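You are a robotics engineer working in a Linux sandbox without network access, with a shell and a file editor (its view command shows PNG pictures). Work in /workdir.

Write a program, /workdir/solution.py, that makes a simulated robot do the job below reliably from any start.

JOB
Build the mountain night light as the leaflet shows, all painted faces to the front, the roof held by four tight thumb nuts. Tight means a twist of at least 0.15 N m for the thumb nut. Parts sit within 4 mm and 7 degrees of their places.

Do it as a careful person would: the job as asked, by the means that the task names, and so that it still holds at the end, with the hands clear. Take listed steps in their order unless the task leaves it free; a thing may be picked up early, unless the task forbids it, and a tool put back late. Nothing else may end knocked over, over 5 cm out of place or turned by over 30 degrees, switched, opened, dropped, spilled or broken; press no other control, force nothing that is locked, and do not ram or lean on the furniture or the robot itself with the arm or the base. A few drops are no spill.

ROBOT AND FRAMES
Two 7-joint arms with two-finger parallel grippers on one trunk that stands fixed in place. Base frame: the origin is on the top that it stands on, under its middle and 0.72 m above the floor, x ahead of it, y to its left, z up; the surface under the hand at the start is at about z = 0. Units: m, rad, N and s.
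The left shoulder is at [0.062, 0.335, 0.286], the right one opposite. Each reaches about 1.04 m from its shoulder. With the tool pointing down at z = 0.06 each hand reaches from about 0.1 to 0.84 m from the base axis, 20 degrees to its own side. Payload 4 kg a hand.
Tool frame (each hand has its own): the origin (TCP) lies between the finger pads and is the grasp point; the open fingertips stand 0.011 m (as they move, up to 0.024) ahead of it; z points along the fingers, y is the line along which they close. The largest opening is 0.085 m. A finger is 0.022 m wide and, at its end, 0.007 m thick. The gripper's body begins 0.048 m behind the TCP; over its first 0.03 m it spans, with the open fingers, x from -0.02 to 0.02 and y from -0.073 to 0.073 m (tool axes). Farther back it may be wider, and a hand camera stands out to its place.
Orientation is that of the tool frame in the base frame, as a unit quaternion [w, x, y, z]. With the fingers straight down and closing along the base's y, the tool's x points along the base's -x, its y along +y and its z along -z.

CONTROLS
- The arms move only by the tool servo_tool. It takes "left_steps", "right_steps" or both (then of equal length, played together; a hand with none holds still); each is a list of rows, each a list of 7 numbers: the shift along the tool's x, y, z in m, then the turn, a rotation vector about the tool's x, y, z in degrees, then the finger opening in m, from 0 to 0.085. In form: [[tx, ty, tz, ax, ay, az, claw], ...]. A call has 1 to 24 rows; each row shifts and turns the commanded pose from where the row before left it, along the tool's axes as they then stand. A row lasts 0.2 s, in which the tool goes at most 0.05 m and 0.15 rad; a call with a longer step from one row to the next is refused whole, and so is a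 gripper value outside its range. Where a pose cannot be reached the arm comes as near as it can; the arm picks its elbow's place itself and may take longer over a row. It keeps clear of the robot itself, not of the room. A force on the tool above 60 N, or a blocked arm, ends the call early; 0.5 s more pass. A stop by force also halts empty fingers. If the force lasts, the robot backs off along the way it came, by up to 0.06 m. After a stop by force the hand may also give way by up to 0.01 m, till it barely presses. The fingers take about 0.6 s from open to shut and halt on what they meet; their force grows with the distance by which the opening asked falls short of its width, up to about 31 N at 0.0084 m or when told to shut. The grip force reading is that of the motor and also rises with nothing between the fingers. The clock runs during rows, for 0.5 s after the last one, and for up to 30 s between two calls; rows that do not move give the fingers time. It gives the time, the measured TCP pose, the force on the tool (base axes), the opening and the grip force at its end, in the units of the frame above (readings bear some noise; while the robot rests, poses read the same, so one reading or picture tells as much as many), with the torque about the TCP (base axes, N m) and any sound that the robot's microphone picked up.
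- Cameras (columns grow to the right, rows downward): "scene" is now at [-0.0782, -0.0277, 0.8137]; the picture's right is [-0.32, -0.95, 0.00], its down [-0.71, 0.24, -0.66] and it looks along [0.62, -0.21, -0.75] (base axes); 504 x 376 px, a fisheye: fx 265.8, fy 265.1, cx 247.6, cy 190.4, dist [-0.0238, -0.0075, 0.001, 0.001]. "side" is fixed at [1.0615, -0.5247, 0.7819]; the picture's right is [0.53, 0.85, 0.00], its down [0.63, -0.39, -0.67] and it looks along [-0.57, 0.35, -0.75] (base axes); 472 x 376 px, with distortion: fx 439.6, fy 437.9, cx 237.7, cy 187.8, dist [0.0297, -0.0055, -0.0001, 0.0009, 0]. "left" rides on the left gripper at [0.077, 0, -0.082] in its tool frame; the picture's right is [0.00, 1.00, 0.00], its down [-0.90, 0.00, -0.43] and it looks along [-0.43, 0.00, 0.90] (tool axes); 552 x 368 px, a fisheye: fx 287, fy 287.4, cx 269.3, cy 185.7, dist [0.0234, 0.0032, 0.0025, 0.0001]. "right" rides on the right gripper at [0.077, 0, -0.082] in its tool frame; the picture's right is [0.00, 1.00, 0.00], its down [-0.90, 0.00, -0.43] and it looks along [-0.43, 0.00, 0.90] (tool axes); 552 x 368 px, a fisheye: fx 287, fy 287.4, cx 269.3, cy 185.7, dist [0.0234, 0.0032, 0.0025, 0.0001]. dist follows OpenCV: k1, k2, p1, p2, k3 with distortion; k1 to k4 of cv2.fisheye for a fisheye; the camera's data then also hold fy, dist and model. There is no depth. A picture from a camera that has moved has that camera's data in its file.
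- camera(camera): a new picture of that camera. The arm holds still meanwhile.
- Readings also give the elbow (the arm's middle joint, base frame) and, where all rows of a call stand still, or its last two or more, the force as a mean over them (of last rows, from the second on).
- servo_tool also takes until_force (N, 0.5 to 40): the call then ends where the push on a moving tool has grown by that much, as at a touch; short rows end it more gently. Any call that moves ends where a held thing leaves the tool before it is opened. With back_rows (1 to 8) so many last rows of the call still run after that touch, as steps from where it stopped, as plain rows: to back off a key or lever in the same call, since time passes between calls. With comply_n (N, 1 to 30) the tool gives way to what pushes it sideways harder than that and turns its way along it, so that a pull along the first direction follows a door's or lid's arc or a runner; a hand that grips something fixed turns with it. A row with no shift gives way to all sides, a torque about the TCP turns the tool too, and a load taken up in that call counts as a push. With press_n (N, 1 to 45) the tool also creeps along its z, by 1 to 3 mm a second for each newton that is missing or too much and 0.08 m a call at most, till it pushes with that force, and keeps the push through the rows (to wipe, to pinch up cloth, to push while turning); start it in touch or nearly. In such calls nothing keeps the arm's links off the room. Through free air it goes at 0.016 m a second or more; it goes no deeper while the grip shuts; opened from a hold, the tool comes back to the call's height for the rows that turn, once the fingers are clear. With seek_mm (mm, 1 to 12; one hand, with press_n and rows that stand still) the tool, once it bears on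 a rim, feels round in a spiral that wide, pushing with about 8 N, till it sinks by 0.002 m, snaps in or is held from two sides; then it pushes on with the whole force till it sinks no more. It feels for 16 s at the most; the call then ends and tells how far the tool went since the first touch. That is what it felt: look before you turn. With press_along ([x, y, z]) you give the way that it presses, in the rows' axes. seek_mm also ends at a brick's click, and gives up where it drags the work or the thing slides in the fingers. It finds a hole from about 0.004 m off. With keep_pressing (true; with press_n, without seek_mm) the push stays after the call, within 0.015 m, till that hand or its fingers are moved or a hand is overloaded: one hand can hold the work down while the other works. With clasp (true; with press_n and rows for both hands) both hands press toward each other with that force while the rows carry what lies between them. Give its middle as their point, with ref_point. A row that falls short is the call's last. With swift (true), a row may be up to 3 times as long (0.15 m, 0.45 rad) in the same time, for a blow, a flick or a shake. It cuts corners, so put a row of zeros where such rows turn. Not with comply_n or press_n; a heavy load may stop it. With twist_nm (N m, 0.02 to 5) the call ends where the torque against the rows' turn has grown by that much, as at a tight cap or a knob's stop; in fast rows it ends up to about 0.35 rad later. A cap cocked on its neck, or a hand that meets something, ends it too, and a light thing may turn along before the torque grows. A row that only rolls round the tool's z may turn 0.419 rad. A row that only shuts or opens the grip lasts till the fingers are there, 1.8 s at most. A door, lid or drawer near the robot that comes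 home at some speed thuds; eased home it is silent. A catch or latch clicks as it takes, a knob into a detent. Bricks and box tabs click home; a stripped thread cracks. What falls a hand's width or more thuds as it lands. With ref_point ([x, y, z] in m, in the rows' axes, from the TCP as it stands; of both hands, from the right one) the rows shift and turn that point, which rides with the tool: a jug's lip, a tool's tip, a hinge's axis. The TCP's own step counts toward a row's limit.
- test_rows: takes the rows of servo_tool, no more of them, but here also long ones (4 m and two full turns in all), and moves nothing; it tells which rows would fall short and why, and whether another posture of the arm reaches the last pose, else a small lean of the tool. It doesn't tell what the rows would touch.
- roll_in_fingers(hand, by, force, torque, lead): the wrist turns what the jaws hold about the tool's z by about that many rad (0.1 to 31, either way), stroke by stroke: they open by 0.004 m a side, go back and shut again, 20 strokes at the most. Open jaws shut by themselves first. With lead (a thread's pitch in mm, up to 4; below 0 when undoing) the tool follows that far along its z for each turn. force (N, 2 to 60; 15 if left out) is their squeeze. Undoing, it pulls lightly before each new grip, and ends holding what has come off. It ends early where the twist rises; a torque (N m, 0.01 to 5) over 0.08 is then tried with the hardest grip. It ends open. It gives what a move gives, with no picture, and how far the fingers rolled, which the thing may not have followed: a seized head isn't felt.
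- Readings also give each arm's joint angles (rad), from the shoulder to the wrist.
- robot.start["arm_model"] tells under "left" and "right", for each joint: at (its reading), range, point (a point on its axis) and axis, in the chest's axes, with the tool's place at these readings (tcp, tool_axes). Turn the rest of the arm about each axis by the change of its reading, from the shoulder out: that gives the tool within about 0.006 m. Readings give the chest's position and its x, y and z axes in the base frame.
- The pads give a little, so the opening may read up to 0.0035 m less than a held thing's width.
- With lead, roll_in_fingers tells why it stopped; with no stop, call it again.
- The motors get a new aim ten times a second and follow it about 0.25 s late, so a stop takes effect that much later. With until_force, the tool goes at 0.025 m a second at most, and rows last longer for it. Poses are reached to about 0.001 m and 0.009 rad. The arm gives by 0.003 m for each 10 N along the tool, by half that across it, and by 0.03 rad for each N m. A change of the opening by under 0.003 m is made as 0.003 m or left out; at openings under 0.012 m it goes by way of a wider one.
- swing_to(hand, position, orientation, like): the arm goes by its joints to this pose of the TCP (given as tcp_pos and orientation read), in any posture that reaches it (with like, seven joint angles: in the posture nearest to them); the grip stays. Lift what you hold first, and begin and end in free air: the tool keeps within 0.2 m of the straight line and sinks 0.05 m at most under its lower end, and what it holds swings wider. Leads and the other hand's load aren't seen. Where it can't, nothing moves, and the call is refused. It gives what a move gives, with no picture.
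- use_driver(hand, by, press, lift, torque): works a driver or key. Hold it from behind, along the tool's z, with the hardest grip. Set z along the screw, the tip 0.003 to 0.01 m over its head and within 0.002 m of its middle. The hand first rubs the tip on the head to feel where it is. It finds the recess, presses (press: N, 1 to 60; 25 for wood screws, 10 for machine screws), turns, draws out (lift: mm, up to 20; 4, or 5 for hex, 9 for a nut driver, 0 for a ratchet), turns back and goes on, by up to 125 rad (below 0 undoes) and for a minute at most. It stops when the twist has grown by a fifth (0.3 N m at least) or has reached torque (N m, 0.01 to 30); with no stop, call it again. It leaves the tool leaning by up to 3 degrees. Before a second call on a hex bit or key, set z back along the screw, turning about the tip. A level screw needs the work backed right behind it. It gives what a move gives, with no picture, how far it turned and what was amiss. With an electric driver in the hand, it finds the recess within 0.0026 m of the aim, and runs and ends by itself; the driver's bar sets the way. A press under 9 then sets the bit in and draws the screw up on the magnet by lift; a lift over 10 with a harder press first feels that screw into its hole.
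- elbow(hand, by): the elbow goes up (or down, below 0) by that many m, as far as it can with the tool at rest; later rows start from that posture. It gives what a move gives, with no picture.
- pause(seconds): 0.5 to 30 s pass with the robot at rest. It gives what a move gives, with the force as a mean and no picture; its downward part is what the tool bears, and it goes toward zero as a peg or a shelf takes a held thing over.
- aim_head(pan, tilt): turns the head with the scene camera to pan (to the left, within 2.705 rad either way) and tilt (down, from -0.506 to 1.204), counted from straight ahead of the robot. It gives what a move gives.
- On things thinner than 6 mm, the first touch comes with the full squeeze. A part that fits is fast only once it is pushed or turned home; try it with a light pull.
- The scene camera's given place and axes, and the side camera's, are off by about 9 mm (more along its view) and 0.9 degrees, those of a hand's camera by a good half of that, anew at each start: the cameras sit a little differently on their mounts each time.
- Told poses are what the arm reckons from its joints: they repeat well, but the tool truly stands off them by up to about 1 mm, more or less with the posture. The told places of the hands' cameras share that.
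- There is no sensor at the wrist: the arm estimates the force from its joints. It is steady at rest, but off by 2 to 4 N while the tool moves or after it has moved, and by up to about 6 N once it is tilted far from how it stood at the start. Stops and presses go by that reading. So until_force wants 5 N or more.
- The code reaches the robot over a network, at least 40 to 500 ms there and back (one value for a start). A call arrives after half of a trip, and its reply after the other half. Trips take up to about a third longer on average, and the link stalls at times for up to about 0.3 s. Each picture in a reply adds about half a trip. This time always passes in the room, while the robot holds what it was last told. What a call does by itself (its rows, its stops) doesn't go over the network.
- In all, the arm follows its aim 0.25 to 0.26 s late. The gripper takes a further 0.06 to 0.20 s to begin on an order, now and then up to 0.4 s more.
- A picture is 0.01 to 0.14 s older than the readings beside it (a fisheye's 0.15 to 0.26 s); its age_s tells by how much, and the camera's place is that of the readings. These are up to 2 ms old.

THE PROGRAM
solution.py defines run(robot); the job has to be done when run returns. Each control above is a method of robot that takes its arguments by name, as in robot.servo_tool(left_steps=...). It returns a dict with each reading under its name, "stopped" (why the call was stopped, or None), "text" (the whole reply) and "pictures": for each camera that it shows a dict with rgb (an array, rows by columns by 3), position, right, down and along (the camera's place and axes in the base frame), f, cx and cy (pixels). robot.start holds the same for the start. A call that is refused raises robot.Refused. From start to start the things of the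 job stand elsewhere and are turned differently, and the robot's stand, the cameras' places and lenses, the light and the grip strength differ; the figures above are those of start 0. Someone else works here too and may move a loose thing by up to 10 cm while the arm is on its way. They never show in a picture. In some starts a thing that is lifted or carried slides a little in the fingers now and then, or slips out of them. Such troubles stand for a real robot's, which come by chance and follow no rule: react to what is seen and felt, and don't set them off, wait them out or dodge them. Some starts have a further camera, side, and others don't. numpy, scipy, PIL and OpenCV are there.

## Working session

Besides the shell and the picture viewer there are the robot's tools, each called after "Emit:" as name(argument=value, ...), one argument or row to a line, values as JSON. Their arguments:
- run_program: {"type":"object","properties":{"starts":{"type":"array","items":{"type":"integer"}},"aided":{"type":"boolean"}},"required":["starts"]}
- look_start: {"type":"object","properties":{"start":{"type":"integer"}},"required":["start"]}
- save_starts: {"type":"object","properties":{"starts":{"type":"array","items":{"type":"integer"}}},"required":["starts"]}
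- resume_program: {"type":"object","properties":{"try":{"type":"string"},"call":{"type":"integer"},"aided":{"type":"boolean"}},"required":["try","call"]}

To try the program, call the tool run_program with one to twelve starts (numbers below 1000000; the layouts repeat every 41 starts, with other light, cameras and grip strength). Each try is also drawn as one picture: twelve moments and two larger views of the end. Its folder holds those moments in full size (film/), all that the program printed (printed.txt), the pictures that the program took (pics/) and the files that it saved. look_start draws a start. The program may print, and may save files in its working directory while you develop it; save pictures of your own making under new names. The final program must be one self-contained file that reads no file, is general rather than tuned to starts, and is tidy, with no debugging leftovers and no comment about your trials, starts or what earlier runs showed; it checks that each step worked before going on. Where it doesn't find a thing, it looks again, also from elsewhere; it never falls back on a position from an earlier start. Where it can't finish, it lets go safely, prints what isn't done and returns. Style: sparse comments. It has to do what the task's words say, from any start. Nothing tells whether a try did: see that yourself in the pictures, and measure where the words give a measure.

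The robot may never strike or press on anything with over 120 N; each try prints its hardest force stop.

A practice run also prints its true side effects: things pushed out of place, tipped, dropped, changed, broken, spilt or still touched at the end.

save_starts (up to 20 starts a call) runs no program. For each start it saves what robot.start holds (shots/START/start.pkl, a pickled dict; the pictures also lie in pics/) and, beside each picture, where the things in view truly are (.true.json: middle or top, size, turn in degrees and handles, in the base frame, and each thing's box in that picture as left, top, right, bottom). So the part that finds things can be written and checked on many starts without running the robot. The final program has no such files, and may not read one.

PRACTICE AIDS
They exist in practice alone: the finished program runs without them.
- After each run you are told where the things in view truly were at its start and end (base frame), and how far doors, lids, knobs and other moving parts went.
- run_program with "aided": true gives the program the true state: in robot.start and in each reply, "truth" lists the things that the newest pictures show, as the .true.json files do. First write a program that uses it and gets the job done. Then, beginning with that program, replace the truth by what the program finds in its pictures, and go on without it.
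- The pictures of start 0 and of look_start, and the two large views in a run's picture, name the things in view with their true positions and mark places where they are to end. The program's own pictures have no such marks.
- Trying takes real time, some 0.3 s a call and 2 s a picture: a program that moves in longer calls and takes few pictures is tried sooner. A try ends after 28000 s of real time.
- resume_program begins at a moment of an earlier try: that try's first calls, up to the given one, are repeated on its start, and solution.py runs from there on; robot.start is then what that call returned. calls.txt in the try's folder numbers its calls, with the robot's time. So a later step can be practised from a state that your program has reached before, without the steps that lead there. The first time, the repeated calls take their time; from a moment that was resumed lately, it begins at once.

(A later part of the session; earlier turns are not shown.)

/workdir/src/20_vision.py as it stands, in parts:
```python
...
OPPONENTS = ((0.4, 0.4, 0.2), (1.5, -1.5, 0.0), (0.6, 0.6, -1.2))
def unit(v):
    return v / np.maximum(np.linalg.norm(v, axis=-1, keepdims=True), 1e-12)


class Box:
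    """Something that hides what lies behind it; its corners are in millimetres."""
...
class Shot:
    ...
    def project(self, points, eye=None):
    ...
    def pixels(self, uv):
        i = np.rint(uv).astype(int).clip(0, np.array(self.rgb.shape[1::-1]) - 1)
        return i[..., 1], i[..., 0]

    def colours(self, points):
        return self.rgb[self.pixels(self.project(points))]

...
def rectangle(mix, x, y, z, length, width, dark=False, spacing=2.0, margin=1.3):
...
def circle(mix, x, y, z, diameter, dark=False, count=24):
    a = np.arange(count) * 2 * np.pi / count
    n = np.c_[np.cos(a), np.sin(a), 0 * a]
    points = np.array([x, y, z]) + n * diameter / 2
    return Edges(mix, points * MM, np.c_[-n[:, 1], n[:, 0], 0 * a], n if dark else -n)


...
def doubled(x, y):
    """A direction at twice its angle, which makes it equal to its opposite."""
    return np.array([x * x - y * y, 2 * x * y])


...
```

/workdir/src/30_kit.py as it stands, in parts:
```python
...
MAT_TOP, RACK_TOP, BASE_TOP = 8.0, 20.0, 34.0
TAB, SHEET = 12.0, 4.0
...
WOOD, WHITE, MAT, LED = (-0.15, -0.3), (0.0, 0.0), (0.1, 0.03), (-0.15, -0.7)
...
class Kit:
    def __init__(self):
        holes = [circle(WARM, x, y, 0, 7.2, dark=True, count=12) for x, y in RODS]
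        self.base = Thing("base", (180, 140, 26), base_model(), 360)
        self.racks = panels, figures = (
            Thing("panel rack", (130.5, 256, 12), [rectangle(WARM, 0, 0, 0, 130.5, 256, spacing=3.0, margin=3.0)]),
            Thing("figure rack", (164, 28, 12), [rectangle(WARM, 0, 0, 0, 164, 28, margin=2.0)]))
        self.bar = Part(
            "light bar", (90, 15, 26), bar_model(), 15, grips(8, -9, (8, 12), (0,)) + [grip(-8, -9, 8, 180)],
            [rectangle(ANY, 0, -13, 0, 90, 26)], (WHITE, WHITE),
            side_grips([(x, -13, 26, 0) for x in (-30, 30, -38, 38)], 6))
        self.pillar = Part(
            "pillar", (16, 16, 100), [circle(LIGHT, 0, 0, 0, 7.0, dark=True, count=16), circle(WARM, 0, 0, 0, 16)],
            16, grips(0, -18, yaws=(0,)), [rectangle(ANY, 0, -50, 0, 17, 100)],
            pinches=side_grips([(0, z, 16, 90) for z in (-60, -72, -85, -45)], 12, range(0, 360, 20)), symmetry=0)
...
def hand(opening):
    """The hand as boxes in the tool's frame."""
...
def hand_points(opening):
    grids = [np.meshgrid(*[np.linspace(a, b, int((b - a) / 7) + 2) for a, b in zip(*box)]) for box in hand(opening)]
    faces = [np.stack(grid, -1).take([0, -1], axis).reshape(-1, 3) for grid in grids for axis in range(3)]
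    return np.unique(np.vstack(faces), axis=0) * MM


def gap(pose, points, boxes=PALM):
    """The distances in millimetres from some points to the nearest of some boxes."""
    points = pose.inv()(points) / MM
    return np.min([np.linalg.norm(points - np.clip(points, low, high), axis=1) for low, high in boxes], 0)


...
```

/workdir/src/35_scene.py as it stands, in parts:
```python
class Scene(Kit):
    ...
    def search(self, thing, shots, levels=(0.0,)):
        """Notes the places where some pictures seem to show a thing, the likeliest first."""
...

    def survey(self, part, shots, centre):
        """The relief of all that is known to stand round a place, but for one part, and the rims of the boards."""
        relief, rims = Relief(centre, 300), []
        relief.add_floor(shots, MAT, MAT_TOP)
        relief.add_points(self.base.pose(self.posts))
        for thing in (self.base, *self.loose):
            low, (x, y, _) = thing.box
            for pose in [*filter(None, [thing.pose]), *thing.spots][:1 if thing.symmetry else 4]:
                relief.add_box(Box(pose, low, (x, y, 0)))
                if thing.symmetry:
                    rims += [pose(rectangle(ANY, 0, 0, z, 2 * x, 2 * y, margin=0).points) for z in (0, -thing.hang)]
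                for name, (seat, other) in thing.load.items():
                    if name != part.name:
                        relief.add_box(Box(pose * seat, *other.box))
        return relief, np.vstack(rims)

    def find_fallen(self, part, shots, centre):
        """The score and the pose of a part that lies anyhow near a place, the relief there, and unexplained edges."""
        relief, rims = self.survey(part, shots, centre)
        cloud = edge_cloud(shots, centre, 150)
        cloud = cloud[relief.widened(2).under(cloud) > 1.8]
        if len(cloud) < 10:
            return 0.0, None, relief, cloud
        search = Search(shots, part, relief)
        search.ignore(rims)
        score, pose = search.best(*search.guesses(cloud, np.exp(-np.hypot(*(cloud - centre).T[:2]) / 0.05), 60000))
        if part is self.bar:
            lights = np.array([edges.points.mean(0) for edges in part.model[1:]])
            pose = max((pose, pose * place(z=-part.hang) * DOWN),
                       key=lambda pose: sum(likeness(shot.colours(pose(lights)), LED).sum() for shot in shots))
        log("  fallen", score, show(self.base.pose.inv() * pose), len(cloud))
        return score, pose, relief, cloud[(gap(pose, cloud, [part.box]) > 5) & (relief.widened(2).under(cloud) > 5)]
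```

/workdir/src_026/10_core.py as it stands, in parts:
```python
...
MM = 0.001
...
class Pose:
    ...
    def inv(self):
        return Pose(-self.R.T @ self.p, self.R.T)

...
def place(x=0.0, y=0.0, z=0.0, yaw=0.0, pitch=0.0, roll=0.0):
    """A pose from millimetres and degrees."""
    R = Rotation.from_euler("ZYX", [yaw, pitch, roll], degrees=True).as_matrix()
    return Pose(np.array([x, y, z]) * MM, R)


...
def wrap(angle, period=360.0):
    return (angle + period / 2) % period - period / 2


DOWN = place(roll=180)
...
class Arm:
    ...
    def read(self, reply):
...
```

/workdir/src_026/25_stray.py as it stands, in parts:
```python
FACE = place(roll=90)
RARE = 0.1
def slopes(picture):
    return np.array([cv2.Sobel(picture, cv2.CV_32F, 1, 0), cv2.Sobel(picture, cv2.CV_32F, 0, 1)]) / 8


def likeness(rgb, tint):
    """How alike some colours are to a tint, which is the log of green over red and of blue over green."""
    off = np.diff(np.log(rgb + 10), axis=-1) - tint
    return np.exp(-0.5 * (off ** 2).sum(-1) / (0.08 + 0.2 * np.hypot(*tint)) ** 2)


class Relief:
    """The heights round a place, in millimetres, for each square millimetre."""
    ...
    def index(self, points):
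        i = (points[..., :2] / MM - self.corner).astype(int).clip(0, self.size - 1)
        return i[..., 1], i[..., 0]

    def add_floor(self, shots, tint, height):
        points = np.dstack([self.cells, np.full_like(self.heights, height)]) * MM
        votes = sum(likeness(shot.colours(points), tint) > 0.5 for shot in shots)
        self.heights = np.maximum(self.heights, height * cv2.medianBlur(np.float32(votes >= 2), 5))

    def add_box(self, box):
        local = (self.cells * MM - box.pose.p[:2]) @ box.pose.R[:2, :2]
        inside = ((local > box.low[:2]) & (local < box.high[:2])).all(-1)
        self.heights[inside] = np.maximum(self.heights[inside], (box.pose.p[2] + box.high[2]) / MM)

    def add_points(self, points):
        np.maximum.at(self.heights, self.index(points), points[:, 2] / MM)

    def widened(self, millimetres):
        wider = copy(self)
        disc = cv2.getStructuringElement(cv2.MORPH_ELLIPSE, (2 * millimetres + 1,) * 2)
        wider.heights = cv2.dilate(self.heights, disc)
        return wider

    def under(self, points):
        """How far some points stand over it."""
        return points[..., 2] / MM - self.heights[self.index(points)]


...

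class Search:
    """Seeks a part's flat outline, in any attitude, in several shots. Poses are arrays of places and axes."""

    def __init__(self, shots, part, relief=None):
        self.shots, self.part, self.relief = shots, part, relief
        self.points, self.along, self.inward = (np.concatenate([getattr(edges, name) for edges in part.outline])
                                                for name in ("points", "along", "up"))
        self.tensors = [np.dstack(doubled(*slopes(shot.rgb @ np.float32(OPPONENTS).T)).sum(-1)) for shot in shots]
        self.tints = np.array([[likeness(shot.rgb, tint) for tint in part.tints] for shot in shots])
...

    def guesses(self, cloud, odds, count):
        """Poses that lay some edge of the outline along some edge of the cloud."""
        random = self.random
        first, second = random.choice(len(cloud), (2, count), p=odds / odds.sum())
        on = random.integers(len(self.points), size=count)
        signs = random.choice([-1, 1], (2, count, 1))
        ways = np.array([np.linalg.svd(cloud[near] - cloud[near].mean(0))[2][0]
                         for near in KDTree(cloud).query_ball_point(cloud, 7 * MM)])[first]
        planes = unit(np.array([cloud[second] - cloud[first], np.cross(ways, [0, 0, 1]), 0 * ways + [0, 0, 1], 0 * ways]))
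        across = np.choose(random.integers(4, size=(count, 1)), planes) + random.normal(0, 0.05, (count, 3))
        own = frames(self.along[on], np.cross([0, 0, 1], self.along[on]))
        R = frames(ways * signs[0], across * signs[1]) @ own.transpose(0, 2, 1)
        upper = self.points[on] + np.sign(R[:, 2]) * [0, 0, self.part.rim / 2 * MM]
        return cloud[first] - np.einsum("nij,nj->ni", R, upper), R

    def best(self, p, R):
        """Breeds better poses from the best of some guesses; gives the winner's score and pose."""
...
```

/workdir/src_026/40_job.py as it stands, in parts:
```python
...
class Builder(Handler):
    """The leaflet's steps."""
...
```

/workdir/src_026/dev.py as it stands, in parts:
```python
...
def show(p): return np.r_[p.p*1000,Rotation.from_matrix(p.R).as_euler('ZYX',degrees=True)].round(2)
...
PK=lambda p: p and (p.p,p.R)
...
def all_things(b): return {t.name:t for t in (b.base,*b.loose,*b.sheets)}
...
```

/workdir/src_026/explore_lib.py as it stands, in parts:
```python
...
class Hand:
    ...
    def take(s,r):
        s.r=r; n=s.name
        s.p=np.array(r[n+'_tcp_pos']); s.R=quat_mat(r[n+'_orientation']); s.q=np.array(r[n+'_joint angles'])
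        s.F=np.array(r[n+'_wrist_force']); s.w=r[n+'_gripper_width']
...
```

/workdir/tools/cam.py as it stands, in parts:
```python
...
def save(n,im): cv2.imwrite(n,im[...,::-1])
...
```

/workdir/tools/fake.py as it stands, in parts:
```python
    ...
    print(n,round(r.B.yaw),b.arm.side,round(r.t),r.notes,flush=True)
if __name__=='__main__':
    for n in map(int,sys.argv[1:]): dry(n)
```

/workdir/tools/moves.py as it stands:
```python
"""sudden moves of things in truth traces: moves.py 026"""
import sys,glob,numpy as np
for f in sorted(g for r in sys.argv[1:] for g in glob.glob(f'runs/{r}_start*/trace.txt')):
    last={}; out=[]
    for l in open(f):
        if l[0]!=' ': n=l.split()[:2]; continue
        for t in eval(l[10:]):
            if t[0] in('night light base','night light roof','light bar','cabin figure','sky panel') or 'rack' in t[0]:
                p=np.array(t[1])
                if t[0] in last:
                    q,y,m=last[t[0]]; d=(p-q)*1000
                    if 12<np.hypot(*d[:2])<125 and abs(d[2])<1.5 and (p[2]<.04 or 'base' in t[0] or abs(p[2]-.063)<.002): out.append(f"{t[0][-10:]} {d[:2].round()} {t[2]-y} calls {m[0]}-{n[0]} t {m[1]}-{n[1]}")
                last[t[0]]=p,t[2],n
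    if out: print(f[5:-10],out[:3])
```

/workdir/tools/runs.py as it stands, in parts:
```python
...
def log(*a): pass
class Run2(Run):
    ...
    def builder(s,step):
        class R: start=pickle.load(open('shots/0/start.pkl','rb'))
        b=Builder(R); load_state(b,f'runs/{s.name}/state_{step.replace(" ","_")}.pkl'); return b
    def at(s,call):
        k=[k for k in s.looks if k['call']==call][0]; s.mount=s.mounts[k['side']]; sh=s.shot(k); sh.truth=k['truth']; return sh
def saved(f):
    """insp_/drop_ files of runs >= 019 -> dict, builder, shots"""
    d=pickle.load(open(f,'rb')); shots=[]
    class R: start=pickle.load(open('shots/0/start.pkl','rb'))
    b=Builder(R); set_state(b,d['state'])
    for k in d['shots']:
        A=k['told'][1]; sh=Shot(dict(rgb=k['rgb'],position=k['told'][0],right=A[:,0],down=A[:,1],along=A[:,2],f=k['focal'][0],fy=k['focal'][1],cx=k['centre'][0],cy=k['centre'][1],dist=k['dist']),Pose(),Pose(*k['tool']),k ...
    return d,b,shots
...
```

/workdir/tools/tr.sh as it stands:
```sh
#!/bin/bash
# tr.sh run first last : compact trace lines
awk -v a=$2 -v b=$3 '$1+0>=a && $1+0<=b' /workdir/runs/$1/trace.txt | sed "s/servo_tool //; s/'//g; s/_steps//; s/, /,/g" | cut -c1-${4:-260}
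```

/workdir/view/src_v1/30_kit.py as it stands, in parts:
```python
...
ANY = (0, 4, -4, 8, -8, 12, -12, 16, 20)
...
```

```bash
cd /workdir
cat > /tmp/v.py <<'E'
exec(open('tools/runs.py').read())
rows=[]
for c,size in (('19/268',150),('7/89',130),('3/110',70),('7/788',120)):
    n,k=c.split('/'); d,b,shots=saved(f'runs/026_start{n}/drop_{int(k):04d}.pkl')
    t=[t for T in d['truth'] for t in T if d['step'] in t['name']][0]; print(c,t,b.base.pose.inv()(t['centre'])/MM)
    rows.append(np.hstack([cv2.resize(cv2.getRectSubPix(s.rgb.astype(np.uint8),(size,size),tuple(map(float,s.project(np.array(t['centre']))))),(260,260),interpolation=cv2.INTER_CUBIC) for s in shots]))
cv2.imwrite('view/d.png',np.vstack(rows)[...,::-1])
E
python3 /tmp/v.py; tools/tr.sh 026_start7 841 847 330 | grep reach; tools/tr.sh 026_start4 181 192 330 | grep reach; tools/tr.sh 026_start3 368 371 330
```

```text
19/268 {'name': 'mountain panel', 'centre': [0.21, -0.229, 0.022], 'size': [0.128, 0.004, 0.092], 'yaw': 2.0, 'tilt': 90, 'foot_top_z': [0.02, 0.024]} [-240.34  -54.42  -12.1 ]
7/89 {'name': 'title plate', 'centre': [0.417, -0.227, 0.022], 'size': [0.1, 0.004, 0.028], 'yaw': 51.0, 'tilt': 90, 'foot_top_z': [0.02, 0.024]} [-241.04  -98.86  -11.98]
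3/110 {'name': 'pine figure', 'centre': [0.539, -0.132, 0.047], 'size': [0.018, 0.004, 0.054], 'yaw': 41.0, 'tilt': 0, 'foot_top_z': [0.02, 0.074]} [ -54.04 -133.13   13.  ]
7/788 {'name': 'light bar', 'centre': [0.362, 0.125, 0.013], 'size': [0.09, 0.015, 0.026], 'yaw': 49.0, 'tilt': 180, 'foot_top_z': [0.0, 0.026]} [ -2.16 165.54 -20.98]
843 1695.3 elbow {hand: right,by: 0.2} [0.3308,0.0853,0.0678] [-2.2,0.8,-1.3] [0.23,-0.27,-0.02] 0.0361 0.2 [0.922,0.621,-0.218,2.182,2.107,0.311,-2.274] None [right hand out of reach,approached as far as the arm can: row 1]
847 1710.6 {left: 8} [0.3922,-0.1242,0.2938] [-1.0,1.7,0.2] [-0.18,0.05,-0.08] 0.0249 0.0 [1.335,0.742,0.737,0.944,-0.29,1.614,-1.649] None [left hand out of reach,approached as far as the arm can: row 6 (row 6: the arm would meet the other arm; short by 0.021 m and 0.017 rad),"left joints allow a turn about the tools z of: [5.2
185 368.8 {left: 15} [0.2249,-0.274,0.2288] [0.3,0.3,-0.3] [-0.04,0.11,0.0] 0.0 17.5 [1.436,0.843,0.356,0.838,-0.262,1.492,-2.313] None [left hand out of reach,approached as far as the arm can: row 10 (row 10: the arm would meet the other arm; short by 0.026 m and 0.087 rad),"left joints allow a turn about the tools z of: [5.76,
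188 371.7 elbow {hand: left,by: 0.2} [0.2255,-0.2737,0.2585] [-0.1,-1.0,-0.1] [0.11,-0.02,-0.11] 0.0 18.2 [1.424,0.836,0.356,0.754,-0.26,1.58,-2.321] None [left hand out of reach,approached as far as the arm can: row 1]
189 372.5 {left: 24} [0.2254,-0.2737,0.2607] [-0.3,-1.4,-0.1] [0.17,-0.06,-0.15] 0.0 17.9 [1.424,0.836,0.356,0.749,-0.26,1.585,-2.321] None [left hand out of reach,approached as far as the arm can: row 1 (row 1: the arm would meet the other arm; short by 0.036 m and 0.0 rad),"left joints allow a turn about the tools z of: [2.793
192 383.7 {right: 6} [0.3677,-0.1389,0.2577] [-1.1,-0.6,0.6] [0.21,-0.14,0.08] 0.0099 0.0 [-0.405,0.632,-1.524,1.799,0.649,1.353,-1.206] None [right hand out of reach,approached as far as the arm can: row 5 (row 5: the arm would meet the other arm; short by 0.032 m and 0.0 rad),"right joints allow a turn about the tools z of: [0
368 791.9 {left: 17} [0.3811,0.5591,0.4003] [0.3,0.1,0.5] [0.04,0.13,-0.09] 0.0 19.9 [-0.419,0.19,0.258,1.351,-0.044,1.606,-0.728] None ["left joints allow a turn about the tools z of: [3.84,-2.443]"]
369 796.6 {right: 16} [0.4956,0.0035,0.3588] [0.4,1.9,-0.2] [-0.21,0.11,-0.05] 0.0851 0.0 [0.443,0.637,-0.506,0.86,0.3,1.698,-0.12] None ["right joints allow a turn about the tools z of: [3.142,-3.491]"]
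370 799.5 {right: 12} [0.4838,0.2786,0.1991] [-2.0,-0.2,0.1] [-0.17,0.34,0.2] 0.0208 0.0 [1.332,1.141,-0.01,0.799,1.127,1.354,-1.066] stopped in row 11 (right hand): the arm was blocked (hand on something outside); the commanded pose is now the measured one ["right joints allow a turn about the tools z of: [2.094,-4.014]",the ri
371 801.2 {left: 1} [0.3792,0.5601,0.4007] [-0.2,-0.4,0.1] [0.0,0.08,-0.08] 0.0 19.5 [-0.421,0.187,0.26,1.354,-0.044,1.606,-0.723] None ["left joints allow a turn about the tools z of: [3.84,-2.443]",the right wrist leant on something,up to 5 N,hardest press of base,trunk or arm so far: 59 N,stops so far: 1]
```

View /workdir/view/d.png

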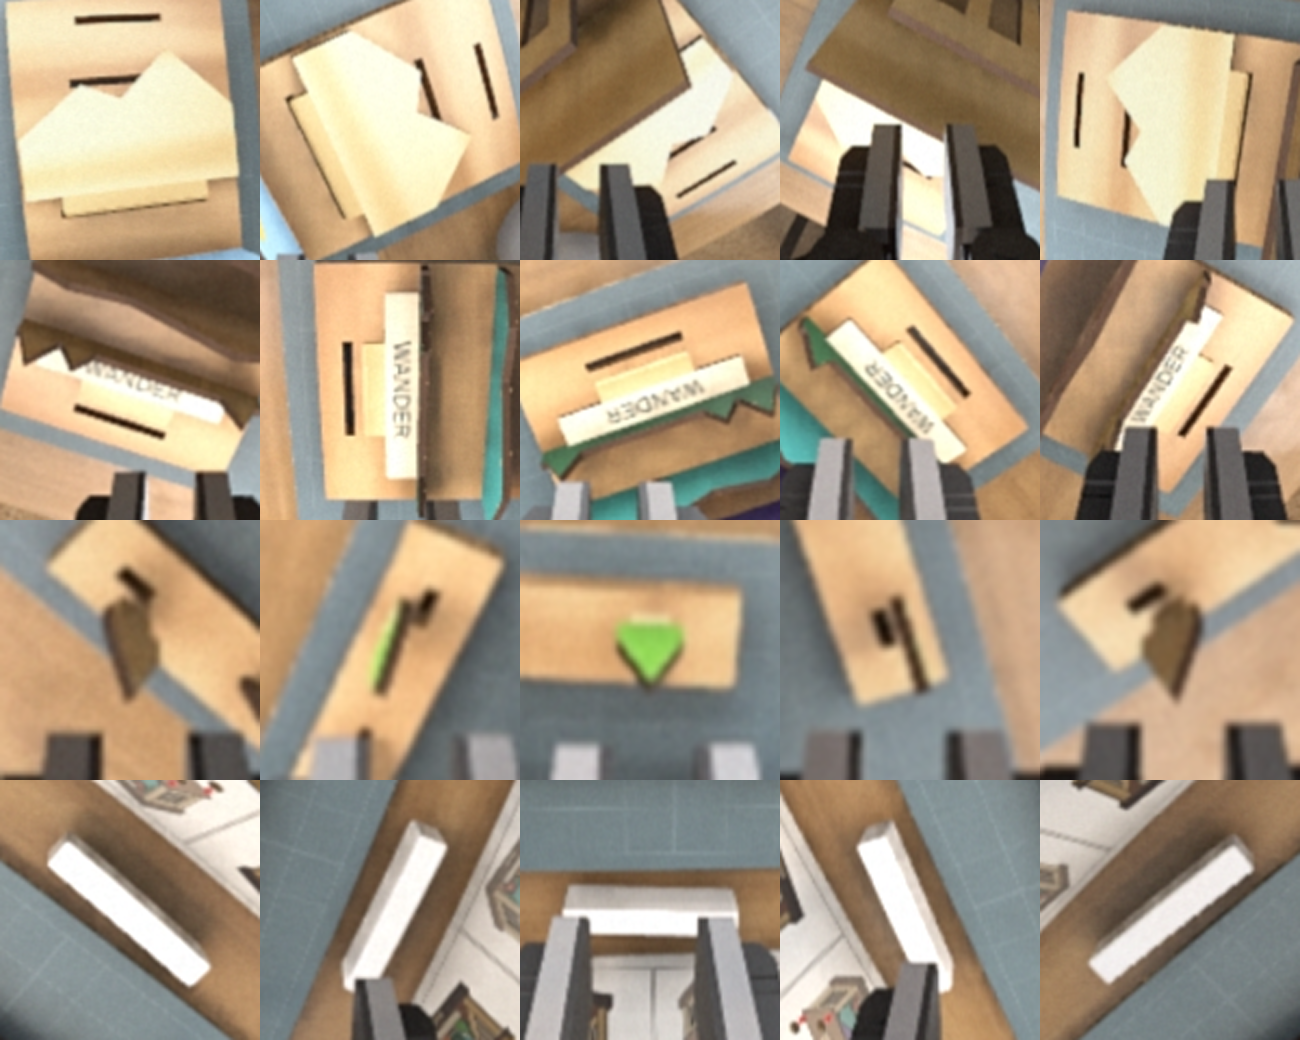

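```bash
cd /workdir && python3 - <<'E'
p='src/25_stray.py'; s=open(p).read()
old=s[s.index('class Search:'):s.index('    def guesses(')]
new='''def surface(boxes, spacing):
    grids = [np.meshgrid(*[np.linspace(a, b, int((b - a) / spacing) + 2) for a, b in zip(*box)]) for box in boxes]
    faces = [np.stack(grid, -1).take([0, -1], axis).reshape(-1, 3) for grid in grids for axis in range(3)]
    return np.unique(np.vstack(faces), axis=0) * MM


class Search:
    """Seeks a part's flat outline, in any attitude, in several shots. Poses are arrays of places and axes.

    The `rims` of other things are left out, and so is what lies behind their `walls`.
    """

    def __init__(self, shots, part, relief, rims, walls):
        self.shots, self.part, self.relief, self.props = shots, part, relief, relief.widened(3)
        self.points, self.along, self.inward = (np.concatenate([getattr(edges, name) for edges in part.outline])
                                                for name in ("points", "along", "up"))
        self.tints = np.array([[likeness(shot.rgb, tint) for tint in part.tints] for shot in shots])
        self.tints *= 1 + (self.tints.mean((0, 2, 3), keepdims=True) < RARE)
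        self.tensors, self.depths, self.random = [], [], np.random.default_rng(0)
        for shot in shots:
            tensor = np.dstack(doubled(*slopes(shot.rgb @ np.float32(OPPONENTS).T)).sum(-1))
            keep, depth = np.ones((2, *tensor.shape[:2]), np.float32)
            keep[shot.pixels(shot.project(rims))] = 0
            np.minimum.at(depth, shot.pixels(shot.project(walls)), np.linalg.norm(walls - shot.eye.p, axis=1))
            self.tensors.append(tensor * cv2.erode(keep, None, iterations=2)[..., None])
            self.depths.append(cv2.erode(depth, None) + 8 * MM)

    def standing(self, seat):
        """The score and the pose of a sheet that stands, or leans a little, with its tab hidden in a seat."""
        poses = [seat * place(0, 0, -TAB / 2, roll=lean) * place(z=TAB / 2) * FACE for lean in np.arange(-9, 9.1, 0.5)]
        some = np.flatnonzero(self.points[:, 1] >= 0)
        score = self.looks(np.array([pose.p for pose in poses]), np.array([pose.R for pose in poses]), 1.1, some)
        return score.max(), poses[score.argmax()] * FACE.inv()

    def looks(self, p, R, blur, some):
        """How well the pictures show some points of the outline."""
        world, along, inward = (v[some] @ R.transpose(0, 2, 1) for v in (self.points, self.along, self.inward))
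        total = weight = 0
        for shot, tensor, depth, tints in zip(self.shots, self.tensors, self.depths, self.tints):
            field = cv2.GaussianBlur(tensor, (0, 0), blur)
            size = np.linalg.norm(field, axis=-1)
            field /= (0.5 * size + 0.5 * cv2.dilate(size, None) + 30)[..., None]
            facing = (unit(shot.eye.p - p) * R[:, :, 2]).sum(1, keepdims=True)
            near = world + (p + R[:, :, 2] * np.sign(facing) * self.part.rim / 2 * MM)[:, None]
            uv, ahead, inside = (shot.project(near + shift * MM) for shift in (0, along, 3 * inward))
            length = np.linalg.norm(ahead - uv, axis=-1) + 1e-9
            edge = np.maximum(-(doubled(*(ahead - uv).T).T * field[shot.pixels(uv)]).sum(-1), 0) / length
            tint = tints[(((facing > 0) & (self.points[some, 1] >= 0)).astype(int), *shot.pixels(inside))]
            clear = np.minimum(abs(facing) / 0.3, 1)
            seen = np.linalg.norm(near - shot.eye.p, axis=-1) < depth[shot.pixels(uv)]
            total = total + clear * seen * edge * (0.3 + 0.7 * tint)
            weight = weight + clear * (0.3 + 0.7 * seen) * length + 0.05
        return total.sum(1) / weight.sum(1)

    def undersides(self, p, R, some):
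        return self.points[some] @ R.transpose(0, 2, 1) + (p - abs(R[:, 2]) * [0, 0, self.part.width / 2 * MM])[:, None]

    def scores(self, p, R, blur, count):
        """Poses count for less the deeper they are sunk in other things and the farther they would topple."""
        some = np.linspace(0, len(self.points), count, endpoint=False).astype(int)
        world = self.undersides(p, R, some)
        sides = (world - world.mean(1, keepdims=True)) @ circle(ANY, 0, 0, 0, 1, count=12).up.T > -2 * MM
        drop = np.where(sides, self.props.under(world)[..., None], np.inf).min(1).max(1)
        sunk = np.clip(-self.relief.under(world) / 3 - 0.3, 0, 2).mean(1)
        return self.looks(p, R, blur, some) * (1 - sunk) / (1 + np.maximum(drop - 3 * blur, 0) / 20)

    def tumbles(self, origin, count):
        """Poses in which the part may come to rest after a short fall: on its foot, on an edge or on a face."""
        random = self.random
        angles = np.c_[random.normal(origin.yaw, 10, count), random.choice([0, 90, 90, 180], count),
                       random.uniform(0, 360, count) * random.integers(2, size=count)]
        R = Rotation.from_euler("ZXZ", angles, degrees=True).as_matrix()
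        p = origin(random.normal(0, [20 * MM, 25 * MM, 0], (count, 3))) - R @ self.points.mean(0)
        p[:, 2] -= self.relief.under(self.undersides(p, R, slice(None, None, 3))).min(1) * MM
        return p, R

'''
s=s.replace(old,new); open(p,'w').write(s)
p='src/30_kit.py'; s=open(p).read()
old=s[s.index('    grids = [np.meshgrid'):s.index('\n\ndef gap')]
s=s.replace(old,'    return surface(hand(opening), 7)\n'); open(p,'w').write(s)
p='src/35_scene.py'; s=open(p).read()
old=s[s.index('    def survey('):]
new='''    def survey(self, part, shots, centre):
        """A search for one part among all else that is known to stand round a place."""
        relief, rims, walls = Relief(centre, 300), [], [self.base.pose(self.posts)]
        relief.add_floor(shots, MAT, MAT_TOP)
        relief.add_points(walls[0])
        for thing in (self.base, *self.loose):
            low, (x, y, _) = thing.box
            for pose in [*filter(None, [thing.pose]), *thing.spots][:1 if thing.symmetry else 4]:
                relief.add_box(Box(pose, low, (x, y, 0)))
                if thing.symmetry:
                    rims += [pose(rectangle(ANY, 0, 0, z, 2 * x, 2 * y, margin=0).points) for z in (0, -thing.hang)]
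                for seat, other in thing.load.values():
                    if other is not part or part is self.pillar:
                        relief.add_box(Box(pose * seat, *other.box))
                        walls.append((pose * seat)(surface([other.box], 2)))
        return Search(shots, part, relief, np.vstack(rims), np.vstack(walls))

    def find_fallen(self, search, centre):
        """The score and the pose of a part that lies anyhow near a place, and the edges that are left unexplained."""
        part, shots, props = search.part, search.shots, search.props
        cloud = edge_cloud(shots, centre, 150)
        cloud = cloud[props.under(cloud) > 1.8]
        guesses = [search.tumbles(Pose(centre, self.base.pose.R), 30000)]
        if len(cloud) > 10:
            guesses.append(search.guesses(cloud, np.exp(-np.hypot(*(cloud - centre).T[:2]) / 0.04), 40000))
        score, pose = search.best(*map(np.concatenate, zip(*guesses)))
        if part is self.bar:
            lights = np.array([edges.points.mean(0) for edges in part.model[1:]])
            pose = max((pose, pose * place(z=-part.hang) * DOWN), key=lambda pose: -0.1 * pose.R[2, 2]
                       + np.mean([likeness(shot.colours(pose(lights)), LED) for shot in shots]))
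        log("  fallen", score, show(self.base.pose.inv() * pose), len(cloud))
        return score, pose, cloud[(gap(pose, cloud, [part.box]) > 5) & (props.under(cloud) > 5)]
'''
s=s.replace(old,new); open(p,'w').write(s)
E
cat > tools/ev.py <<'E'
"""search on saved drop pictures vs truth: ev.py 19/268 o10/86 ... (o = run 016; RUN=027 for others)"""
exec(open('tools/runs.py').read()); import warnings,os; warnings.simplefilter('ignore'); cv2.setNumThreads(1)
_ec=edge_cloud
def edge_cloud(*a):
    f=f'/tmp/cl_{RUN}_{CASE.replace("/","_")}.npy'
    if not os.path.exists(f): np.save(f,_ec(*a))
    return np.load(f)
RUN=os.environ.get('RUN','026')
def case(c):
    global CASE; CASE=c; n,k=c.lstrip('o').split('/')
    if c[0]=='o':
        d=drop(f'runs/016_start{n}/drop_{int(k):04d}.pkl'); shots=d['shots']; d['point']=d['source'].p; d['truth']=[d['truth']]
        class R: start=pickle.load(open('shots/0/start.pkl','rb'))
        b=Builder(R); T=all_things(b)
        for k in ('base','panel rack','figure rack'):
            p,load=d['things'][k]; T[k].pose=p and Pose(*p); T[k].load={q:((T[q].slot if k=='base' else T[q].stall),T[q]) for q in load if q in T and T[q] in b.sheets}
    else: d,b,shots=saved(f'runs/{RUN}_start{n}/drop_{int(k):04d}.pkl')
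    part=all_things(b)[d['step'].rstrip(' 1234')]
    return d,b,shots,part
if __name__=='__main__':
  for c in sys.argv[1:]:
    d,b,shots,part=case(c); t0=time.time(); s=b.survey(part,shots,d['point']); sc,pose,cl=b.find_fallen(s,d['point']); pickle.dump((sc,PK(pose),cl),open(f'/tmp/fp_{RUN}_{c.replace("/","_")}.pkl','wb'))
    st=s.standing(part.rack.pose*part.stall)[0] if part in b.sheets else 0
    mid=pose(np.mean(part.box,0)*MM); T=[t for T in d['truth'] for t in T or [] if part.name.split()[-1] in t['name']]
    t=min(T,key=lambda t:np.linalg.norm(mid-t['centre'])) if T else dict(centre=[0,0,0],tilt=-1,yaw=0)
    print(f"{c:8}{part.name[:8]:9}{sc:.2f} st {st:.2f} err {np.linalg.norm(mid-t['centre'])/MM:3.0f} tilt {np.degrees(np.arccos(pose.R[2,2])):.0f}/{t['tilt']} yaw {wrap(pose.yaw-t['yaw']):.0f} far {np.hypot(*(mid-d['point'])[:2])/MM:.0f}/{np.hypot(*(t['centre']-d['point'])[:2])/MM:.0f}",flush=True)
E
cat > tools/evall.sh <<'E'
#!/bin/bash
export OMP_NUM_THREADS=1 OPENBLAS_NUM_THREADS=1; cd /workdir
python3 tools/ev.py 0/91 0/990 0/1101 3/110 3/506 3/658 4/363 11/131 19/157 7/388 10/245 19/268 7/519 4/1333 7/89 11/223 > /tmp/a.txt 2>&1 &
python3 tools/ev.py 4/91 7/788 19/574 10/115 11/784 60/679 o10/86 o3/87 o0/86 o11/181 o3/181 o3/233 o3/328 3/194 3/173 7/152 > /tmp/b.txt 2>&1; wait; cat /tmp/a.txt /tmp/b.txt
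E
chmod +x tools/evall.sh; time tools/evall.sh
```

```text
0/91    title pl 0.33 st 0.23 err   1 tilt 0/0 yaw 0 far 10/11
0/990   tent     0.32 st 0.31 err  43 tilt 111/0 yaw 158 far 41/5
0/1101  hill     0.58 st 0.30 err   2 tilt 2/0 yaw -1 far 18/18
3/110   pine     0.42 st 0.16 err  99 tilt 91/0 yaw -91 far 91/2
3/506   cabin    0.34 st 0.18 err 148 tilt 95/0 yaw -64 far 146/3
3/658   forest   0.45 st 0.35 err   2 tilt 2/0 yaw 1 far 20/21
4/363   pine     0.37 st 0.23 err   2 tilt 1/2 yaw -2 far 2/2
11/131  tent     0.36 st 0.20 err  48 tilt 119/0 yaw 158 far 38/3
19/157  cabin    0.33 st 0.15 err   2 tilt 6/1 yaw -4 far 4/3
7/388   cabin    0.31 st 0.12 err   2 tilt 2/0 yaw -3 far 4/4
10/245  forest   0.54 st 0.38 err   1 tilt 2/0 yaw -0 far 21/20
19/268  mountain 0.34 st 0.07 err   1 tilt 91/90 yaw 0 far 54/54
7/519   mountain 0.43 st 0.10 err   2 tilt 88/87 yaw 0 far 57/57
4/1333  mountain 0.32 st 0.10 err   1 tilt 90/90 yaw -0 far 58/57
7/89    title pl 0.38 st 0.11 err  14 tilt 166/90 yaw 180 far 23/21
11/223  forest   0.71 st 0.19 err   2 tilt 40/40 yaw 1 far 26/25
4/91    title pl 0.43 st 0.11 err   1 tilt 108/112 yaw 179 far 44/43
7/788   light ba 0.57 st 0.00 err  12 tilt 159/180 yaw -0 far 40/46
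19/574  left scr 0.54 st 0.13 err   0 tilt 88/87 yaw -1 far 46/45
10/115  pine     0.66 st 0.04 err   1 tilt 109/111 yaw -6 far 47/47
11/784  pillar   0.51 st 0.00 err   3 tilt 89/90 yaw 180 far 172/172
60/679  pillar   0.66 st 0.00 err   3 tilt 88/90 yaw -179 far 7/6
o10/86  tent     0.37 st 0.10 err 148 tilt 109/119 yaw -133 far 146/32
o3/87   pine     0.52 st 0.06 err   1 tilt 106/107 yaw 14 far 54/54
o0/86   cabin    0.77 st 0.09 err   0 tilt 105/105 yaw -1 far 35/35
o11/181 light ba 0.69 st 0.00 err   2 tilt 91/90 yaw -0 far 24/25
o3/181  light ba 0.56 st 0.00 err   1 tilt 115/117 yaw -1 far 36/37
o3/233  left scr 0.69 st 0.08 err   1 tilt 103/103 yaw 180 far 121/122
o3/328  pillar   0.72 st 0.00 err   1 tilt 89/90 yaw -180 far 53/53
3/194   pine     0.44 st 0.13 err 337 tilt 87/0 yaw -104 far 92/289
3/173   pine     0.42 st 0.09 err 287 tilt 92/0 yaw 93 far 36/249
7/152   title pl 0.41 st 0.06 err 374 tilt 153/90 yaw 0 far 56/319
real	3m26.799s
user	6m36.481s
sys	0m9.586s
```

```bash
cd /workdir && wc -l src/*.py
```

```text
  274 src/10_core.py
  304 src/20_vision.py
  186 src/25_stray.py
  172 src/30_kit.py
  137 src/35_scene.py
  282 src/38_hands.py
  281 src/40_job.py
   12 src/90_run.py
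   97 src/dev.py
   45 src/explore_lib.py
 1790 total
```

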